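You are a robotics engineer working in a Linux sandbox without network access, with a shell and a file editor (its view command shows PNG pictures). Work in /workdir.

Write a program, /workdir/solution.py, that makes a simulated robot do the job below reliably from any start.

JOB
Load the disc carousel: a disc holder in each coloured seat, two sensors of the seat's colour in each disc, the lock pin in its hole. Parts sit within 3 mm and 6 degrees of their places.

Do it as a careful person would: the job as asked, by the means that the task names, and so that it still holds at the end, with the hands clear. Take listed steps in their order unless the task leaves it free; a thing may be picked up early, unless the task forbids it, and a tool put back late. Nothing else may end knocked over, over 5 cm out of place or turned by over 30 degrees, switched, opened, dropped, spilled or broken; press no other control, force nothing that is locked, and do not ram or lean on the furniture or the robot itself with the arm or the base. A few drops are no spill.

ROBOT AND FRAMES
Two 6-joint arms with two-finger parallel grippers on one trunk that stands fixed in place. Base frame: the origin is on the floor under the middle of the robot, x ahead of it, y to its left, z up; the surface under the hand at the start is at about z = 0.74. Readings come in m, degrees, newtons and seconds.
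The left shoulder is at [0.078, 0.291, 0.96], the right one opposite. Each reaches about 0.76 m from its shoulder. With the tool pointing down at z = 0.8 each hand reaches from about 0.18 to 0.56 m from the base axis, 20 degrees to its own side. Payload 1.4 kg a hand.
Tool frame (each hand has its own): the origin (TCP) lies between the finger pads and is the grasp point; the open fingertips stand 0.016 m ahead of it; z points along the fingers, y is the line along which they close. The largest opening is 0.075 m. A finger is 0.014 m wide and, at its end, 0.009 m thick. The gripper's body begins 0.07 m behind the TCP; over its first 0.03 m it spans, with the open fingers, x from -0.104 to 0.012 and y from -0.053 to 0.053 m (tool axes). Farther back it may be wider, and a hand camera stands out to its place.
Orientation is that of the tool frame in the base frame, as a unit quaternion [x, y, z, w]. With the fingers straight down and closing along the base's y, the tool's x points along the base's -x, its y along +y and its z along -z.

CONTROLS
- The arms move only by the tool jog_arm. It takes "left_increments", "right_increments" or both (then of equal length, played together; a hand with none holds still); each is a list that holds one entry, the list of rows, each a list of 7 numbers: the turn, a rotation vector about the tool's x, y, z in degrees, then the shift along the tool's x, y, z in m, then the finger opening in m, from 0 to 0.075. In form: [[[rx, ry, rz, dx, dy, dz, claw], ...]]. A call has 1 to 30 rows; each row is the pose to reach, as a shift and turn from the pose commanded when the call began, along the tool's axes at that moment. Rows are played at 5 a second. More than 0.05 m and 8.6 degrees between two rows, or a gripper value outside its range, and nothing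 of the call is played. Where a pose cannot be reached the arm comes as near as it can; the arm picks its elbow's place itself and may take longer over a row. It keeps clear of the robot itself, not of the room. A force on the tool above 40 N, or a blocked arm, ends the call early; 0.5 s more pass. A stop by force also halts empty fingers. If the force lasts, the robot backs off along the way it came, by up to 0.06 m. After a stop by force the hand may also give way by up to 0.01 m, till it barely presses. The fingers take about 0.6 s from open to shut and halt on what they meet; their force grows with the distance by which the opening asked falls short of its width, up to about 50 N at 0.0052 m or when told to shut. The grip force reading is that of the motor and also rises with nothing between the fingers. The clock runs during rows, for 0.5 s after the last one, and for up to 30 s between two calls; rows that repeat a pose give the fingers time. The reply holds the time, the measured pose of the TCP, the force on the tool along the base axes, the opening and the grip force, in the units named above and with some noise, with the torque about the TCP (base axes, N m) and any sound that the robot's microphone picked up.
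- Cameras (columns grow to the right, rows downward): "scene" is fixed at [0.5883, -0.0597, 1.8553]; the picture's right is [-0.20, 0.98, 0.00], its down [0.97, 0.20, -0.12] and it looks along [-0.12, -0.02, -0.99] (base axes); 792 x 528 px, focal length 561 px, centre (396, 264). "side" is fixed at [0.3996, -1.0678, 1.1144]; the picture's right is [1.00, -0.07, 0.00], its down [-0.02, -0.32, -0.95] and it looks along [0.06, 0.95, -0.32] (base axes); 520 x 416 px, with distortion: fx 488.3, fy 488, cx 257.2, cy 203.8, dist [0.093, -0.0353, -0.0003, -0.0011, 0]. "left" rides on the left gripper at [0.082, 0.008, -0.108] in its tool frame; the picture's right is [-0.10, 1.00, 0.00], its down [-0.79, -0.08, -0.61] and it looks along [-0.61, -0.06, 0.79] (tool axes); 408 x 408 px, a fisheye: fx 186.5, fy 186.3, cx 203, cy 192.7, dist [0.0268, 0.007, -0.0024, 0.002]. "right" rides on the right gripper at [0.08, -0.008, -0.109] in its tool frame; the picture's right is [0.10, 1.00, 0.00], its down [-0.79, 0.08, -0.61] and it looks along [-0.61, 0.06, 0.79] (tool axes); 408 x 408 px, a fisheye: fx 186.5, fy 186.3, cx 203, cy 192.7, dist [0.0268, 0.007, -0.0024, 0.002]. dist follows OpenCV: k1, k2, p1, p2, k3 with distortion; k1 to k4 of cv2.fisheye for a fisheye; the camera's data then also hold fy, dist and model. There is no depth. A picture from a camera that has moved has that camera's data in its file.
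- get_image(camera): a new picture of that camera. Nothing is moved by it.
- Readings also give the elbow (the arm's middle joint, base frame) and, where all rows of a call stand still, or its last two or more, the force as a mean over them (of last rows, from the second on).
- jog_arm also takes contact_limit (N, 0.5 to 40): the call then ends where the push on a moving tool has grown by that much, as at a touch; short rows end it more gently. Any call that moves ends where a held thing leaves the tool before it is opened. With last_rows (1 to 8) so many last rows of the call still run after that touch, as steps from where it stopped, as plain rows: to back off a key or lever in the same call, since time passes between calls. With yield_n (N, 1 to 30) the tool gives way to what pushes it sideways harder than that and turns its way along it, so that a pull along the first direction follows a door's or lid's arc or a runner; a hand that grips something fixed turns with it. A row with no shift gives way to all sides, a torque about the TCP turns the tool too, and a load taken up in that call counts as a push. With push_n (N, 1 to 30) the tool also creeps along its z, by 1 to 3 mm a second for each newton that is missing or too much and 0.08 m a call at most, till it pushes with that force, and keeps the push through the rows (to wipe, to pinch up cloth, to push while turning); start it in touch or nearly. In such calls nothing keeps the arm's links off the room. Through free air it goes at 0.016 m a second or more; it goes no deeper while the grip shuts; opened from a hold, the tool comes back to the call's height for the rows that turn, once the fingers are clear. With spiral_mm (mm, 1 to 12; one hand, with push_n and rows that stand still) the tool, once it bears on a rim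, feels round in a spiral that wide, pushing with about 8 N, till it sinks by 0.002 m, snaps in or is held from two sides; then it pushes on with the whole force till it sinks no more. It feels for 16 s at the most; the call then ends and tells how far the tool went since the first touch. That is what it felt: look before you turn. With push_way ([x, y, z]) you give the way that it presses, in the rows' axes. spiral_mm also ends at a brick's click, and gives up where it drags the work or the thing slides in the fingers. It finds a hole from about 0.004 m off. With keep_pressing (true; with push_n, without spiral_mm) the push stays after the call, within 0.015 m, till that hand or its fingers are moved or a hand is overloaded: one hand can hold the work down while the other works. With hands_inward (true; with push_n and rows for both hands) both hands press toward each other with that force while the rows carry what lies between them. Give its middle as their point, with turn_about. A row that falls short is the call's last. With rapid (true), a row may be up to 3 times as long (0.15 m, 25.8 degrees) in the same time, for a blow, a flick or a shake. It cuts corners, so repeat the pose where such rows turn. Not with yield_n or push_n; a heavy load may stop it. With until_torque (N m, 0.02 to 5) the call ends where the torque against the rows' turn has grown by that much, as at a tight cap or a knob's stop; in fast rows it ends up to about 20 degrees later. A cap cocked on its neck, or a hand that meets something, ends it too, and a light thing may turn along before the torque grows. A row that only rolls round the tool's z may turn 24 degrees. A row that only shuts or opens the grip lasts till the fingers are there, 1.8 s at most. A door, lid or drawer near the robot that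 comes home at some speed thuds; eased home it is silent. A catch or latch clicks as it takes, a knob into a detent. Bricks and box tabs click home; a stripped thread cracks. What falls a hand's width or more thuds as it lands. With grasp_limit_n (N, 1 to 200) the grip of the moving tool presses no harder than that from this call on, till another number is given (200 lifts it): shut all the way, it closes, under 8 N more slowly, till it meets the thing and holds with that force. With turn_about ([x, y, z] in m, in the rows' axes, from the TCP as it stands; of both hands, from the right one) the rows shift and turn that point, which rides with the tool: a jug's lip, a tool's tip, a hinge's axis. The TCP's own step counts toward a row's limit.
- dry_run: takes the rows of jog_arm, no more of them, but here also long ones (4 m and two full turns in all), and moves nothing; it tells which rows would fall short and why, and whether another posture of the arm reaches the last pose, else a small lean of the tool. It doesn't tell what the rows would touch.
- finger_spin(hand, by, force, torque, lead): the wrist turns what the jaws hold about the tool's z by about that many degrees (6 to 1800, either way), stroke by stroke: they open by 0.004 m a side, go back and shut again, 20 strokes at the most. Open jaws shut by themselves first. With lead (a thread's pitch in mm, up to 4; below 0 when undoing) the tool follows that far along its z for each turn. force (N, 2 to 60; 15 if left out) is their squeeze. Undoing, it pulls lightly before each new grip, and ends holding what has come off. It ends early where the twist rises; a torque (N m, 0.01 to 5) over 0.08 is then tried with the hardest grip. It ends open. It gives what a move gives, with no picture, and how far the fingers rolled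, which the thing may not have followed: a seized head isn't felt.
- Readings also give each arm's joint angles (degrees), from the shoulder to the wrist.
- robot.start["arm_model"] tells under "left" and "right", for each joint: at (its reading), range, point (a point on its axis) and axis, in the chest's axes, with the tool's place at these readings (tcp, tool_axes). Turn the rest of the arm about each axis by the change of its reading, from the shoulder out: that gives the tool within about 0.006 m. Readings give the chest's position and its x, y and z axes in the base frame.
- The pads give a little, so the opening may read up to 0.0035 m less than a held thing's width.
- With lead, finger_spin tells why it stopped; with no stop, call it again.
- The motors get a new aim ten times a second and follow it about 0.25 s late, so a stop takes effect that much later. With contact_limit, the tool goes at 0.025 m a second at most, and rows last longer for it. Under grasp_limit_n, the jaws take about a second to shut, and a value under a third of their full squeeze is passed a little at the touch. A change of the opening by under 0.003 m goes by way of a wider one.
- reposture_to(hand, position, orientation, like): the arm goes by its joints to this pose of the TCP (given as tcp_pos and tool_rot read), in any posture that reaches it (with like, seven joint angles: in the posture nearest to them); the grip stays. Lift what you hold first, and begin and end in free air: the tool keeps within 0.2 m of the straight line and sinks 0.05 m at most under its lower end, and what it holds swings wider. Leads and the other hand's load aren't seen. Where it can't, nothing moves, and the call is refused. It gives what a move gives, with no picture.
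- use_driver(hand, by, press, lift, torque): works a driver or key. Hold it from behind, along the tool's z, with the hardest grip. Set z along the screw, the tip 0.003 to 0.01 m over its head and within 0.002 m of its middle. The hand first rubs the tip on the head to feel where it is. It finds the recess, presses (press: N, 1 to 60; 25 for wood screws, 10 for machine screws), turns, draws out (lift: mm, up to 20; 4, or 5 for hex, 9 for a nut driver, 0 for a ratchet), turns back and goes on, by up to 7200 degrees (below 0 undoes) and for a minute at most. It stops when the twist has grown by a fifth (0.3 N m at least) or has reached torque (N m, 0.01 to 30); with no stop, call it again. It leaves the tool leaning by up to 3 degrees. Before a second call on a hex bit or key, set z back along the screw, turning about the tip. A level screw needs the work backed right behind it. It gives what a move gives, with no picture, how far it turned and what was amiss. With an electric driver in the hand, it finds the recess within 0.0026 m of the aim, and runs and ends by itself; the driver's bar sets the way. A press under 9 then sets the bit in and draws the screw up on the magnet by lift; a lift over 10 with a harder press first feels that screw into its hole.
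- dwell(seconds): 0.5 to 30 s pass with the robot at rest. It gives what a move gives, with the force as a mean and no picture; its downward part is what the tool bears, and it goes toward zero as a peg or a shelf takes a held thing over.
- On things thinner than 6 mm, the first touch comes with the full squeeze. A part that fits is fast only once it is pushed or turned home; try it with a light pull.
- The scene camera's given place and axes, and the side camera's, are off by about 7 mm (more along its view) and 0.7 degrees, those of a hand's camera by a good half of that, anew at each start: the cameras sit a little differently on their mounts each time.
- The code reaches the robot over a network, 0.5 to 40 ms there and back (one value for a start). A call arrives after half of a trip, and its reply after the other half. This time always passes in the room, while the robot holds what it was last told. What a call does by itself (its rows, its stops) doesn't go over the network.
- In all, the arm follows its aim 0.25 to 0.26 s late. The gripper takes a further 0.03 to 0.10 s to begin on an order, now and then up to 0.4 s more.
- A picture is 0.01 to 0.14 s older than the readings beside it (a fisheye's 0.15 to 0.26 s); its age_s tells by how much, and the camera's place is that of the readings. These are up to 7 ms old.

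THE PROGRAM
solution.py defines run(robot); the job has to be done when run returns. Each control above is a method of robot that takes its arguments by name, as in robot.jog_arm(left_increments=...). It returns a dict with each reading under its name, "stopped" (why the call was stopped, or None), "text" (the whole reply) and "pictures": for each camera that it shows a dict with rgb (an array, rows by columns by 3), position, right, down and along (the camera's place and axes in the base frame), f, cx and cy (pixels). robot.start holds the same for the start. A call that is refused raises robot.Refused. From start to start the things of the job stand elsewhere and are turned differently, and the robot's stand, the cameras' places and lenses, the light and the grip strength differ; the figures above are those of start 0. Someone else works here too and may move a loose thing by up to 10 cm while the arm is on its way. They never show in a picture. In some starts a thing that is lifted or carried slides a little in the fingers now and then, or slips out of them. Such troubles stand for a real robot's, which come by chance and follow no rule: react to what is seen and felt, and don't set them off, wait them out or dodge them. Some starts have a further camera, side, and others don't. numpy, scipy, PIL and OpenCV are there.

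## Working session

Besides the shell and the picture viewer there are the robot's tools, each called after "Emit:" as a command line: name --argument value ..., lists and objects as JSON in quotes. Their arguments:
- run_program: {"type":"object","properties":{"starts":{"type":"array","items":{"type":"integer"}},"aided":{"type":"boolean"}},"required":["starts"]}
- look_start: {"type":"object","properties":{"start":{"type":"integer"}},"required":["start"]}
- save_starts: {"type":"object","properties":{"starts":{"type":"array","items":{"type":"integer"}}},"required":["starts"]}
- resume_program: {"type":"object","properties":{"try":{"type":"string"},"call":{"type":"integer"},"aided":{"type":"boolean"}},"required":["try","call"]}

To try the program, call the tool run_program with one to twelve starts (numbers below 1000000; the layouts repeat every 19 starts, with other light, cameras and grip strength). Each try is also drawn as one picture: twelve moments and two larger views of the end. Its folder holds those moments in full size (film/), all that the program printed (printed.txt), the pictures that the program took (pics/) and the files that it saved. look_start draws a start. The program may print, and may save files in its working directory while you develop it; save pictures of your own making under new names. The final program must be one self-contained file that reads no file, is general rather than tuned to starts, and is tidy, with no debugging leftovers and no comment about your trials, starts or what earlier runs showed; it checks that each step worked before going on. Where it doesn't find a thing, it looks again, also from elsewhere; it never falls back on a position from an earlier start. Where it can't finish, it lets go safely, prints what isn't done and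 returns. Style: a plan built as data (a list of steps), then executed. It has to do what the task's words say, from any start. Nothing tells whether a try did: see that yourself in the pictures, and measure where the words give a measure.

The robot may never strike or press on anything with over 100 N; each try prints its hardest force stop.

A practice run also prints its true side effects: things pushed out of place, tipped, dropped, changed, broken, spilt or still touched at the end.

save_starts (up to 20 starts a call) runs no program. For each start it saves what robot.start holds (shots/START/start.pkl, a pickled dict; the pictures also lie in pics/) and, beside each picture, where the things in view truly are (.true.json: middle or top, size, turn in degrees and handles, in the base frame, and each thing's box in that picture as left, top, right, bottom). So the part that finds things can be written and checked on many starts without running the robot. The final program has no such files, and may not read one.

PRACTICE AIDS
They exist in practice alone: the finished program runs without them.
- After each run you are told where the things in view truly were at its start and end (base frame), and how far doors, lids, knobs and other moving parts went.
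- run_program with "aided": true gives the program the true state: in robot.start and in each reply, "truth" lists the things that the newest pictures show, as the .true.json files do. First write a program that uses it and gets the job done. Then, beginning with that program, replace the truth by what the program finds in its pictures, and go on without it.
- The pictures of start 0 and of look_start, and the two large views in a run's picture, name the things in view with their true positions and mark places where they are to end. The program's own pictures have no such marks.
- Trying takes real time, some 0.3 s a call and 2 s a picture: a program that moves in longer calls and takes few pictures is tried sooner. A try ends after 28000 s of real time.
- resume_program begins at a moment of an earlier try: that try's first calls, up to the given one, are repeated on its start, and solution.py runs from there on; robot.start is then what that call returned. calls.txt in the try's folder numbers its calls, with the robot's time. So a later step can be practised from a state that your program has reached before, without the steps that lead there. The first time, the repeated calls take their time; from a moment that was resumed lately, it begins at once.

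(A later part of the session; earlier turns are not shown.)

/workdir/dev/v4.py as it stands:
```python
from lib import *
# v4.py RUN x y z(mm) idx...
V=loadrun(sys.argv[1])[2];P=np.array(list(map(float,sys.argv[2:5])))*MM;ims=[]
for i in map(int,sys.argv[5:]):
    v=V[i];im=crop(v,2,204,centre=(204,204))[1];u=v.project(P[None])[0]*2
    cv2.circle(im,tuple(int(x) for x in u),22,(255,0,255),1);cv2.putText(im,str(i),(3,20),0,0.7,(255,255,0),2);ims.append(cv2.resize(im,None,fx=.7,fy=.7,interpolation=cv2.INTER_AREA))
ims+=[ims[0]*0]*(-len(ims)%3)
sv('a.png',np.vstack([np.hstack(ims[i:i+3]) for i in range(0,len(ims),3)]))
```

```bash
cd /workdir && grep -n "look " runs/044_start123/log.txt | awk -F: '$1>=708 && $1<=735' | cut -c1-160; cat src/p2_vision.py
```

```text
710: 804   look r True 188 1.03 tip moved [1.4 0.2 -0.1] q [23, 53, 45, 82, 92, -1]
711: 808   look r True 114 1.03 tip moved [-0.0 0.9 0.4] q [18, 52, 48, 82, 93, -42]
712: 812   look r True 201 1.01 tip moved [0.7 -0.7 -0.1] q [28, 52, 47, 83, 92, 41]
714: 816   look r True 197 1.06 tip moved [-0.4 -0.4 -0.1] q [43, 56, 37, 84, 92, -1]
715: 820   look r True 200 1.02 tip moved [-0.4 0.8 -0.2] q [38, 55, 41, 83, 93, -42]
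716: 824   look r True 158 1.06 tip moved [1.0 -0.1 -0.0] q [47, 55, 40, 83, 91, 41]
718: 831   look l True 110 0.97 tip moved [-0.7 0.8 -0.8] q [30, 62, 31, 57, 89, -2]
719: 835   look l True 131 1.01 tip moved [1.2 -0.2 4.6] q [32, 63, 28, 60, 87, 41]
720: 840   look l True 137 1.04 tip moved [0.1 -0.9 -0.0] q [27, 61, 33, 56, 91, -43]
723: 847   look r True 169 1.05 tip moved [0.5 -0.0 -0.1] q [8, 32, 82, 70, 92, -1]
724: 851   look r True 84 0.9 tip moved [-0.7 -0.0 -0.1] q [2, 30, 85, 69, 93, -41]
725: 855   look r True 189 0.99 tip moved [0.6 -0.4 0.3] q [15, 30, 85, 69, 92, 40]
730: 859   look r True 140 0.99 tip moved [0.1 0.1 -0.1] q [29, 39, 71, 74, 92, -1]
731: 863   look r True 114 1.0 tip moved [-0.5 0.6 -0.3] q [23, 37, 74, 73, 93, -42]
732: 867   look r True 152 1.01 tip moved [0.7 -0.5 0.4] q [34, 36, 74, 73, 91, 40]
735: 873   look l True 125 1.02 tip moved [-0.2 0.1 -0.0] q [16, 29, 87, 64, 89, -2]
# ---------------------------------------------------------------- pictures

def camera_pose(picture):
    axes = np.c_[picture["right"], picture["down"], picture["along"]]
    return pose(Rotation.from_matrix(axes).as_matrix(), picture["position"])


class View:
    """A picture, its camera's pose, and which of its pixels are hidden."""

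    def __init__(self, picture, frame):
        self.lens, self.frame, self.located = picture, frame, False
        self.rgb = picture["rgb"].astype(np.float32)
        self.border = np.zeros(self.rgb.shape[:2], np.uint8)
        if picture.get("model") == "fisheye":
            rows, columns = np.indices(self.border.shape)
            self.border[np.hypot(columns - picture["cx"], rows - picture["cy"]) > 1.16 * picture["f"]] = 1
        self.hidden = self.border.copy()

    def pixels(self, points):
        """Where points given in the camera's frame show."""
        lens, across, depth = self.lens, points[..., :2], points[..., 2:]
        focal = np.array([lens["f"], lens.get("fy", lens["f"])])
        centre = np.array([lens["cx"], lens["cy"]])
        if lens.get("model") != "fisheye":
            return focal * across / np.maximum(depth, MM) + centre - 0.5
        radius = np.hypot(across[..., :1], across[..., 1:]) + 1e-12
        angle = np.minimum(np.arctan2(radius, depth), 1.6)
        return focal * across / radius * angle * np.polyval([*lens["dist"][::-1], 1], angle ** 2) + centre

    def project(self, points):
        return self.pixels((points - self.frame[:3, 3]) @ self.frame[:3, :3])

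    def cover(self, solids):
        """A mask of the pixels of convex solids, each given by its corners."""
        mask = np.zeros_like(self.hidden)
        for corners in solids:
            if ((corners - self.frame[:3, 3]) @ self.frame[:3, 2]).max() > 0:
                outline = cv2.convexHull(np.rint(self.project(corners) * 16).astype(np.int32))
                cv2.fillConvexPoly(mask, outline, 1, shift=4)
        return mask

    def sample(self, pixels, hidden):
        """The colours at pixels, and whether they are in sight."""
        if not pixels.size:
            return np.zeros(pixels.shape[:2] + (3,)), np.zeros(pixels.shape[:2], bool)
        pixels = pixels.astype(np.float32)
        colours = cv2.remap(self.rgb, pixels, None, cv2.INTER_CUBIC)
        return colours, cv2.remap(hidden, pixels, None, cv2.INTER_NEAREST, borderValue=1) == 0

    def plan(self, low, high, height, step):
        """A level plane's grid points and their pixels; rows run along x."""
        x, y = [np.arange(a, b, step) for a, b in zip(low, high)]
        grid = np.stack(np.broadcast_arrays(x[:, None], y[None, :], height), -1)
        return grid, self.project(grid)


def hand_solids(tool, opening):
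    fingers = finger_points(FINGER, opening)
    pieces = [finger[k:k + 2].reshape(-1, 3) for finger in fingers for k in range(len(FINGER) - 1)]
    return [moved(tool, piece) for piece in pieces + [BODY]]


def ring_solids(colour):
    inner, outer = SEAT.points[::6], RING.points[::6]
    return [moved(SEATS[colour], np.array([(*rim[k - n], z) for rim in (inner, outer) for n in (0, 1)
                                           for z in (0, SEAT_DEPTH)])) for k in range(len(inner))]


# ---------------------------------------------------------------- edges

# An edge is a row: point, direction along it, direction outward, and the tint that fades outward.
BRIGHT, WARM = unit(np.ones(3)), unit(np.array([1.0, 0.0, -1.0]))


def tint_of(colour):
    paint = SORTS[colour].paint
    return -BRIGHT if paint is None else unit(paint - np.mean(paint))


def edge_rows(points, along, outward, tint):
    return np.stack(np.broadcast_arrays(points, along, outward, tint), 1)


def level_edges(points, heights, normals, tint):
    outward = np.c_[normals, np.zeros(len(normals))]
    return edge_rows(np.c_[points, heights], np.cross(Z, outward), outward, tint)


def moved_edges(frame, edges):
    edges = edges.copy()
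    edges[:, :3] = edges[:, :3] @ frame[:3, :3].T
    edges[:, 0] += frame[:3, 3]
    return edges


def solid_edges(section, low, high, eye, tint):
    """The outline of a prism as it is seen from a point."""
    facing = ((eye[:2] - section.points) * section.normals).sum(1) > 0
    foot, top = [level_edges(section.points, np.full(len(facing), z), section.normals, tint) for z in (low, high)]
    foot[:, 2], top[facing, 2] = -Z, Z
    edges = [foot[::3][facing[::3]], top[::3][facing[::3] != (eye[2] > high)]]
    heights = np.arange(low + 2 * MM, high - 1.5 * MM, 2.5 * MM)
    for index in np.flatnonzero(facing != np.roll(facing, 1)):
        points = np.c_[np.tile(section.points[index], (len(heights), 1)), heights]
        side = unit(np.cross(np.r_[eye[:2] - section.points[index], 0], Z))
        edges.append(edge_rows(points, Z, side * np.sign(side[:2] @ section.points[index]), tint))
    return np.concatenate(edges)


def pocket_edges(section, low, high, eye, tint):
    """The outline of what is seen of a pocket's floor; the tint is the floor's."""
    near = ((eye[:2] - section.points) * section.normals).sum(1) > 0
    own, other = np.where(near, high, low), np.where(near, low, high)
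    through = eye[:2] + (section.points - eye[:2]) * ((eye[2] - other) / (eye[2] - own))[:, None]
    seen = section.gap(through) < -np.where(near, 0.1, 0.05) * (high - low)
    return level_edges(section.points, own, section.normals, tint)[::3][seen[::3]]


def seat_edges(eye):
    """The edges of the five coloured rings and of the black ring round the lock's hole."""
    edges = []
    for colour, seat in SEATS.items():
        local = moved(inverse(seat), eye[None])[0]
        ring = solid_edges(RING, 5 * MM, 6.4 * MM, local, tint_of(colour))
        floor = pocket_edges(SEAT, 3.6 * MM, 5.5 * MM, local, -tint_of(colour))
        edges.append(moved_edges(seat, np.concatenate([ring, floor])))
    for section, tint in ((LOCK_RING, -BRIGHT), (LOCK_HOLE, BRIGHT)):
        heights = np.full(len(section.points), LOCK_DEPTH + 0.3 * MM)
        edges.append(moved_edges(LOCK, level_edges(section.points, heights, section.normals, tint)[::6]))
    return np.concatenate(edges)


def detail_edges(kind, eye):
    """The edges that tell which way up a part is: its stem, or a disc's mark and slots."""
    if kind.stem:
        edges = solid_edges(kind.stem, 0, kind.head_low, eye, WARM)
        return edges[edges[:, 0, 2] < kind.head_low]
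    mark = solid_edges(MARK, 0, 0, moved(inverse(MARK_PLACE), eye[None])[0], BRIGHT)
    edges = [moved_edges(MARK_PLACE, mark[mark[:, 2, 0] < 0.5])]
    for slot in SLOTS.values():
        local = moved(inverse(slot), eye[None])[0]
        edges.append(moved_edges(slot, pocket_edges(SLOT, 0.3 * MM, SLOT_DEPTH - 0.8 * MM, local, BRIGHT))[::2])
    return np.concatenate(edges)[:None if eye[2] > 2 * DISC_HEIGHT else 0]


def head_edges(colour, eye, seated=False):
    """The outline of a part's head in the part's frame, for an eye given in that frame."""
    kind = SORTS[colour].kind
    edges = solid_edges(kind.head, kind.head_low, kind.head_top, eye, tint_of(colour))
    x, y, z = edges[:, 0].T
    marked = (x > DISC.flat - MM) & (np.abs(y) < 12.5 * MM) & (z > kind.head_low) & (eye[2] > 0)
    return edges[~marked & ~(seated & (z < kind.head_top))] if kind is DISC_KIND else edges


def all_edges(colour, eye, seated=False):
    return np.concatenate([head_edges(colour, eye, seated), detail_edges(SORTS[colour].kind, eye)])


def part_edges(colour, eye, seated=False):
    """The edges of a part that show on any ground."""
    return (head_edges if SORTS[colour].kind.stem else all_edges)(colour, eye, seated)


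def finger_edges(opening):
    """The outline of the fingers as the hand's camera sees it, in the tool frame."""
    heights = np.arange(13, -42, -2.5) * MM
    near, far, thickness = [np.interp(-heights, -FINGER[:, 0], column) for column in FINGER[:, 1:].T]
    outer = np.c_[near, opening / 2 + thickness, heights]
    inner = np.c_[far, np.full(len(far), opening / 2), heights][heights > -28 * MM]
    tip = np.array([[near[0], opening / 2 + 1.2 * MM, FINGER[0, 0]]])
    edges = np.concatenate([edge_rows(outer, np.gradient(outer, axis=0), Y, -BRIGHT),
                            edge_rows(inner, np.gradient(inner, axis=0), -Y, -BRIGHT),
                            edge_rows(tip, Y, Z, -BRIGHT)])
    mirrored = edges.copy()
    mirrored[:, :3, 1] *= -1
    return np.concatenate([edges, mirrored])


def trace(view, hidden, frame, edges, reach):
    """Look across each edge, up to reach pixels, for the fall of its tint.

    The frame is the edges' in the camera's. Gives the edges' points that were found,
    the pixels and normals at which they were, and how many edges were in sight.
    """
    points = moved(frame, edges[:, 0])
    start = view.pixels(points)
    along, outward = [view.pixels(points + 1e-5 * unit(edges[:, k]) @ frame[:3, :3].T) - start
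                      for k in (1, 2)]
    normals = unit(along[:, ::-1] * (1, -1))
    normals *= np.sign((normals * outward).sum(1, keepdims=True))
    offsets = np.arange(-reach - 2, reach + 2.01, 0.25)
    colours, seen = view.sample(start[:, None] + offsets[:, None] * normals[:, None], hidden)
    tinted = (colours * edges[:, None, 3]).sum(-1)
    fall = -4 * ndimage.gaussian_filter1d(tinted, 2.5, axis=1, order=1)
    seen = ndimage.minimum_filter1d(seen.astype(np.uint8), 13, axis=1) > 0
    peaks = (fall >= np.roll(fall, 1, 1)) & (fall >= np.roll(fall, -1, 1)) & (fall > 4) & seen
    merit = np.where(peaks & (np.abs(offsets) <= reach), fall / (1 + (offsets / reach) ** 2), 0)
    found = np.flatnonzero(merit.max(1) > 0)
    best = merit[found].argmax(1)
    before, at, after = [fall[found, best + k] for k in (-1, 0, 1)]
    offset = offsets[best] + 0.125 * (before - after) / (before - 2 * at + after - 1e-9)
    pixels = start[found] + offset[:, None] * normals[found]
    return edges[found, 0], pixels, normals[found], seen[:, len(offsets) // 2].sum()


Fit = namedtuple("Fit", "steps information matched seen share")


def fit_edges(sights, spread, reaches):
    """The six-vector, near zero by the given spread, that lays edges on their pictures.

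    A sight is a view, its hidden pixels, a function from six-vectors to the edges' frames
    in the camera's frame, and a function from the eye's place in that frame to the edges.
    """
    spread = np.diag(spread) if np.ndim(spread) == 1 else spread
    state, probes = np.zeros(6), np.vstack([np.zeros(6), 1e-6 * np.eye(6)])
    for reach in reaches:
        traces = []
        for view, hidden, frames, edges in sights:
            frame = frames(spread @ state)
            traces.append(trace(view, hidden, frame, edges(inverse(frame)[:3, 3]), reach))
        for _ in range(3):
            misses = np.hstack([((view.pixels(moved(frames(spread @ state + probes), points))
                                  - pixels) * normals).sum(-1)
                                for (view, _, frames, _), (points, pixels, normals, _) in zip(sights, traces)])
            miss, slopes = misses[0], (misses[1:] - misses[0]) / 1e-6
            tolerance = reach / 4
            weights = 1 / (tolerance ** 2 + miss ** 2) / 4
            information = (slopes * weights) @ slopes.T
            state = state - np.linalg.solve(spread.T @ information @ spread + np.eye(6),
                                            spread.T @ (slopes @ (weights * miss)) + state)
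    matched, seen = (np.abs(miss) < 0.8).sum(), sum(traced[3] for traced in traces)
    return Fit(spread @ state, information, matched, seen, matched / max(seen, 1))


def fit_part(sights, colour, frame, spread, reaches, seated=False, edges=part_edges):
    """A part's frame fitted to its edges in some views, each given with its hidden pixels.

    The spread is along and about the part's own axes.
    """
    sights = [(view, hidden, lambda steps, relative=inverse(view.frame) @ frame: relative @ nudge(steps),
               lambda eye: edges(colour, eye, seated)) for view, hidden, *_ in sights]
    fit = fit_edges(sights, np.array(spread), reaches)
    return frame @ nudge(fit.steps), fit


# ---------------------------------------------------------------- finding things

def peak_of(scores):
    return np.unravel_index(scores.argmax(), scores.shape)


def round_kernel(inner, outer, step):
    span = np.arange(-round(outer / step), round(outer / step) + 1) * step
    radius = np.hypot(span[:, None], span[None, :])
    kernel = ((radius >= inner) & (radius <= outer)).astype(np.float32)
    return kernel / kernel.sum()


def find_seats(view, centre, half, yaws):
    """The carousel's frame, roughly, from where the five coloured rings show."""
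    step = 3 * MM
    grid, pixels = view.plan(np.subtract(centre, half), np.add(centre, half), RING_TOP, step)
    colours, seen = view.sample(pixels, view.hidden)
    rings = {}
    for colour in SEATS:
        tinted = (colours @ tint_of(colour) * seen).astype(np.float32)
        band, inside, outside = [cv2.filter2D(tinted, -1, round_kernel(a * MM, b * MM, step))
                                 for a, b in ((29.5, 37.5), (0, 25), (40, 44))]
        rings[colour] = np.sqrt(np.maximum(band - (inside + outside) / 2, 0))
    best = (-1, None)
    for yaw in yaws:
        scores = sum(ndimage.shift(rings[colour], -(turn(Z, yaw) @ seat[:3, 3])[:2] / step, order=0)
                     for colour, seat in SEATS.items())
        if scores.max() > best[0]:
            best = (scores.max(), standing(*grid[peak_of(scores)][:2], 0, yaw))
    return best[1]


def table_colour(view, hidden):
    """The table's colour in a view."""
    _, pixels = view.plan((-0.17, -0.5), (0.2, 0.5), 0, 8 * MM)
    colours, seen = view.sample(pixels, hidden)
    colours = colours[seen & (colours.min(-1) > 50)]
    if len(colours) < 50:
        return np.array([140.0, 160.0, 175.0])
    warmth = colours[:, 0] / colours[:, 2]
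    return np.median(colours[warmth <= np.percentile(warmth, 60)], 0)


def likeness(colours, table, colour):
    """How well pixels agree with a sort of part, or with the table: from 0 to 1."""
    relative = (np.maximum(colours, 0) + 4) / (table + 4)
    red, green, blue = np.moveaxis(relative, -1, 0)
    brightness = (red + green + blue) / 3
    chroma = ((2 * red - green - blue) / np.sqrt(6) + 1j * (green - blue) / np.sqrt(2)) / brightness
    if colour in ("table", "black"):
        plain = np.clip(3 - np.abs(chroma) / 0.04, 0, 1) * np.clip((brightness - 0.4) / 0.15, 0, 1)
        dark = np.clip((0.9 - brightness) / 0.12, 0, 1) * np.clip(5 - np.abs(chroma) / 0.1, 0, 1)
        return plain if colour == "table" else dark * (1 - plain)
    sort = SORTS[colour]
    off_hue = np.abs(np.angle(chroma * np.exp(-1j * sort.hue * DEG))) / DEG
    leeway = 11 if abs(sort.hue) < 45 else 22
    return np.clip(np.abs(chroma) / sort.saturation * 4 - 1.3, 0, 1) * np.clip(2 - off_hue / leeway, 0, 1)


def dark_within(view, mask):
    """The broad dark patches of a view that lie within a mask."""
    dark = mask & (likeness(view.rgb, table_colour(view, view.hidden | mask), "black") > 0.2)
    return cv2.dilate(cv2.erode(dark, np.ones((5, 5))), np.ones((9, 9)))


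def within(view, pixels, corners):
    """How far pixels belong to a convex solid: from 0 to 1."""
    outline = cv2.convexHull(view.project(corners).astype(np.float32))[:, 0]
    normals = unit(np.roll(outline, -1, 0) - outline)[:, ::-1] * (1, -1)
    return np.clip(0.5 - (pixels @ normals.T - (outline * normals).sum(1)).max(1, initial=-np.inf), 0, 1)


def overlap(view, hidden, table, colour, frames):
    """How well a part at each of some frames explains the colours round its head: from 0 to 1."""
    kind, centre = SORTS[colour].kind, Part(colour, frames[0]).head
    half = kind.head.half.max() + 12 * MM
    _, pixels = view.plan(centre[:2] - half, centre[:2] + half, centre[2], half / 20)
    colours, seen = view.sample(pixels, hidden)
    alike = likeness(colours, table, colour)[seen]
    scores = []
    for frame in frames:
        inside = within(view, pixels[seen], moved(frame, kind.head.prism(kind.head_low, kind.head_top)))
        if kind.stem and (view.frame - frame)[:3, 3] @ frame[:3, 2] < kind.head_low:
            inside *= 1 - within(view, pixels[seen], moved(frame, kind.stem.prism(0, kind.head_low)))
        scores.append(np.minimum(inside, alike).sum() / (np.maximum(inside, alike).sum() + 1e-6))
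    return np.array(scores) * min(1.0, seen.mean() / 0.6)


def mark_yaw(view, hidden, frame):
    """The yaw at which a disc's white mark and slots show best."""
    yaws = np.arange(0, 360, 4) * DEG
    mark = box_points((23, -9, 20), (24, 9, 20), (2, 7, 1))
    beside = np.vstack([box_points((19, side * 16, 20), (21, side * 17, 20), (2, 2, 1)) for side in (-1, 1)]
                       + [box_points((-23.5, -9, 20), (-25, 9, 20), (2, 5, 1)),
                          box_points((0, -20, 20), (0, 20, 20), (1, 9, 1))])
    frames = pose(turn(Z, yaws), frame[:3, 3])
    levels = []
    for points in (mark, beside):
        colours, seen = view.sample(view.project(moved(frames, points)), hidden)
        levels.append((colours.min(-1) * seen).sum(1) / np.maximum(seen.sum(1), 4))
    return yaws[np.argmax(levels[0] - levels[1])]


def examine(view, hidden, table, colour, frame):
    """The part that stands about at a frame, fitted to its outline."""
    kind = SORTS[colour].kind
    ray = view.frame[:3, 3] - frame[:3, 3]
    grain, steep = np.linalg.norm(ray) / view.lens["f"], max(unit(ray)[2], 0.05)
    reach, error = np.clip(4 * MM / grain, 2, 6), (grain + (1 - steep) * (1 if view.located else 4) * MM) / steep
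    if kind is DISC_KIND:
        frame = standing(*frame[:3, 3], mark_yaw(view, hidden, frame))
        frame, _ = fit_part([(view, hidden)], colour, frame, (4 * MM, 4 * MM, 0, 0, 0, 0), (reach, 2))
        frame = standing(*frame[:3, 3], mark_yaw(view, hidden, frame))
    elif kind is SENSOR_KIND:
        frames = [standing(*frame[:3, 3], yaw) for yaw in np.arange(0, 180, 12) * DEG]
        frame = frames[overlap(view, hidden, table, colour, frames).argmax()]
    spread = (3 * MM, 3 * MM, 0, 0, 0, 0 if kind is PIN_KIND else 10 * DEG)
    frame, fit = fit_part([(view, hidden)], colour, frame, spread, (reach, 2.5, 2, 1.5))
    return Part(colour, frame, error, overlap(view, hidden, table, colour, [frame])[0] * np.sqrt(fit.share), view)


def bare(view, hidden, table, points):
    """The share of some points at which a view shows the bare table."""
    colours, seen = view.sample(view.project(points)[None], hidden)
    return (likeness(colours, table, "table") * seen).mean()


def vanished(view, hidden, table, part):
    """Whether a view shows the bare table where a part's head should be."""
    core = part.kind.head.prism(part.kind.head_low, part.kind.head_top) * (0.6, 0.6, 1)
    return bare(view, hidden, table, moved(part.frame, core)) > 0.7


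def find_parts(view, hidden, table, colour, low, high):
    """The parts of a colour that stand on the table within a rectangle, with how well each matches."""
    kind, step, rim, parts = SORTS[colour].kind, 2 * MM, 50 * MM, []
    grid, pixels = view.plan(np.subtract(low, rim), np.add(high, rim), head_of(kind)[2], step)
    colours, seen = view.sample(pixels, hidden)
    size, alike = kind.head.half.max(), likeness(colours, table, colour) * seen
    inside, around = round_kernel(0, size, step), round_kernel(size + 6 * MM, size + 16 * MM, step)
    scores = cv2.GaussianBlur(cv2.filter2D(alike, -1, inside) - cv2.filter2D(alike, -1, around), (0, 0), 1.5)
    scores *= cv2.filter2D(likeness(colours, table, "table") * seen, -1, around) > 0.2
    scores *= ((grid[..., :2] > low) & (grid[..., :2] < high)).all(-1)
    while len(parts) < SORTS[colour].count + 2 and scores.max() > 0.25:
        centre = grid[peak_of(scores)]
        scores[np.linalg.norm(grid - centre, axis=-1) < 1.6 * size] = 0
        parts.append(examine(view, hidden, table, colour, standing(*centre[:2])))
    return parts


def find_blobs(sights, colour, low, high, heights):
    """Places at some heights at which several views agree on a part's colour.

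    A sight is a view, its hidden pixels and the table's colour in it.
    """
    step, size = 3 * MM, SORTS[colour].kind.head.half.mean()
    kernels = round_kernel(0, size, step), round_kernel(size + 9 * MM, size + 18 * MM, step)
    grids, scores = [], []
    for height in np.arange(*heights, step):
        score = 0
        for view, hidden, table in sights:
            grid, pixels = view.plan(low, high, height, step)
            colours, seen = view.sample(pixels, hidden)
            alike, seen = likeness(colours, table, colour) * seen, np.float32(seen)
            inside, around = [cv2.filter2D(alike, -1, kernel) / np.maximum(cv2.filter2D(seen, -1, kernel), 0.6)
                              for kernel in kernels]
            score = score + np.maximum(inside - around, 0) / len(sights)
        grids.append(grid)
        scores.append(cv2.GaussianBlur(score, (0, 0), 1))
    grids, scores, blobs = np.array(grids), ndimage.gaussian_filter1d(scores, 1, axis=0, mode="nearest"), []
    while len(blobs) < 3 and scores.max() > 0.22:
        blobs.append(grids[peak_of(scores)])
        scores[np.linalg.norm((grids - blobs[-1])[..., :2], axis=-1) < 2 * size] = 0
    return blobs


def detail(sights, part):
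    """How clearly the details of a part show, whatever lies behind them: from 0 to 1."""
    levels = [0.4] * 10
    for view, hidden, _ in sights:
        edges = detail_edges(part.kind, (inverse(part.frame) @ view.frame)[:3, 3])
        sides = edges[:, 0] + np.array([-1.3, 1.3])[:, None, None] * MM * edges[:, 2]
        (inner, outer), seen = view.sample(view.project(moved(part.frame, sides)), hidden)
        levels.extend(np.tanh(np.linalg.norm(inner - outer, axis=1) / 35)[seen.all(0)])
    return np.mean(levels)


def examine_stray(sights, colour, head, obstacles):
    """The part whose head is about at a place, lying level or leaning on whatever is there."""
    def fitted(frame, level, reaches=(5, 4, 3, 2, 1.5), edges=all_edges):
        spread = np.kron(np.eye(2), frame[:3, :3].T) @ np.diag([5 * MM] * 3 + [12 * DEG * (not level)] * 2 + [12 * DEG])
        spread[:3, 3:] = np.cross(head_of(kind), spread[3:, 3:], axis=0)
        return fit_part(sights, colour, frame, spread, reaches, edges=edges)[0]

    def rolled(frame):
        frames = frame @ pose(turn(Z, np.arange(0, 360, 10) * DEG))
        scores = sum(overlap(*sight, colour, frames) for sight in sights)
        return frames[np.argmax(scores + [detail(sights, Part(colour, frame)) for frame in frames])]

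    def made_level(frame):
        up, about = frame[2, :3], pose(position=head_of(kind))
        side = np.eye(3)[np.abs(up).argmax()] * np.sign(up)
        if kind is not SENSOR_KIND and not side[2]:
            side = unit(up * (1, 1, 0))
        return frame @ about @ pose(Rotation.align_vectors([up], [side])[0].as_matrix()) @ inverse(about)

    def clues(frame):
        stem = moved(frame, np.linspace(3 * MM * Z, kind.height / 3 * Z, 4))
        return (detail(sights, Part(colour, frame)) - 0.6 - np.mean([bare(*sight, stem) for sight in sights])) / 2

    def judged(frame, level):
        rims = [kind.bulk.prism(z, kind.height - z) for z in np.linspace(0, kind.height / 2, 4)]
        bulk = moved(frame, np.vstack(rims))
        lowest, gap = bulk[:, 2].min(), least_gaps(bulk[None], obstacles)[0]
        if level and lowest < 4 * MM:
            frame, gap = lifted(frame, -lowest), min(gap, 0)
        matches = sorted(overlap(*sight, colour, [frame])[0] for sight in sights)[len(sights) // 3:]
        share = fit_part(sights, colour, frame, np.zeros(6), (1.5,))[1].share
        unsound = max(gap - 3 * MM, -gap - 7 * MM, -lowest - 3 * MM, 0) / (20 * MM) + 0.1 * (not level)
        return Part(colour, frame, MM, np.mean(matches) * np.sqrt(share) + clues(frame) - unsound)

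    kind, parts = SORTS[colour].kind, []
    attitudes = np.array([turn(Z, heading) @ turn(Y, tilt * 30 * DEG) @ turn(Z, roll * DEG)
                          for tilt, count in enumerate((1, 6, 10, 16, 10, 6, 1))
                          for heading in np.arange(count) * 360 / count * DEG
                          for roll in range(0, 180 if kind is SENSOR_KIND else 1, 30)])
    frames = pose(attitudes, head - attitudes @ head_of(kind))
    scores = np.mean([overlap(*sight, colour, frames) for sight in sights], 0) + [*map(clues, frames)]
    scores += np.abs(attitudes[:, 2, 2]) > 0.99
    for _ in range(6 if kind is DISC_KIND else 12):
        frame = frames[scores.argmax()]
        scores[frames[:, :3, 2] @ frame[:3, 2] > 0.8] = -np.inf
        frame = fitted(frame, True, (9, 7, 5), head_edges)
        frame = fitted(rolled(frame) if kind is DISC_KIND else frame, False)
        parts += [judged(frame, False), judged(fitted(made_level(frame), True), True)]
    return max(parts, key=lambda part: part.match)


def find_card(views):
    """The frame at the middle of the instruction card's foot: the straight edge at which the free table ends."""
    step, others, sightings = 2 * MM, 0, 0
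    for view in views:
        hidden = view.hidden | view.cover([PLATE.prism(0, RING_TOP)])
        grid, pixels = view.plan((0.1, -0.5), (0.4, 0.5), 0, step)
        colours, seen = view.sample(pixels, hidden)
        others = others + seen * (likeness(colours, table_colour(view, hidden), "table") < 0.5)
        sightings = sightings + seen
    other = others / np.maximum(sightings, 1)
    edge, (rows, columns) = ndimage.gaussian_filter1d(other, 1.5, axis=0, order=1), np.indices(other.shape)
    yaws, scores = np.arange(-25, 25, 0.4) * DEG, []
    for yaw in yaws:
        along = ndimage.map_coordinates(edge, [rows - np.tan(yaw) * grid[..., 1] / step, columns], order=0)
        scores.append(ndimage.uniform_filter1d(along, round(CARD_WIDTH * np.cos(yaw) / step), mode="constant"))
    yaw, row, column = peak_of(np.array(scores))
    x, y, _ = grid[row, column]
    return standing(x - np.tan(yaws[yaw]) * y, y, 0, yaws[yaw])


def locate_carousel(picture, tilt):
    """The carousel's frame in the base frame, and the camera's in the carousel's; the camera may be off by a tilt."""
    table = standing(0, 0, TABLE_HEIGHT)
    view = View(picture, inverse(table) @ camera_pose(picture))
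    rough = find_seats(view, (0.42, 0.0), (0.36, 0.5), np.arange(-180, 180, 3) * DEG)
    relative = inverse(view.frame) @ rough
    sight = (view, view.hidden, lambda steps: relative @ nudge(steps), seat_edges)
    fit = fit_edges([sight], np.array([6 * MM, 6 * MM, tilt / 4, tilt, tilt, 3 * DEG]), (4, 3, 2, 2))
    if fit.matched < 120:
        raise Trouble("a look doesn't show the carousel")
    return levelled(table @ rough @ nudge(fit.steps), table), inverse(relative @ nudge(fit.steps))
```

```bash
cd /workdir && OMP_NUM_THREADS=1 python3 dev/v4.py 044_123 -98 -86 12 804 808 812 847 851 855
```

```text
(no output)
```

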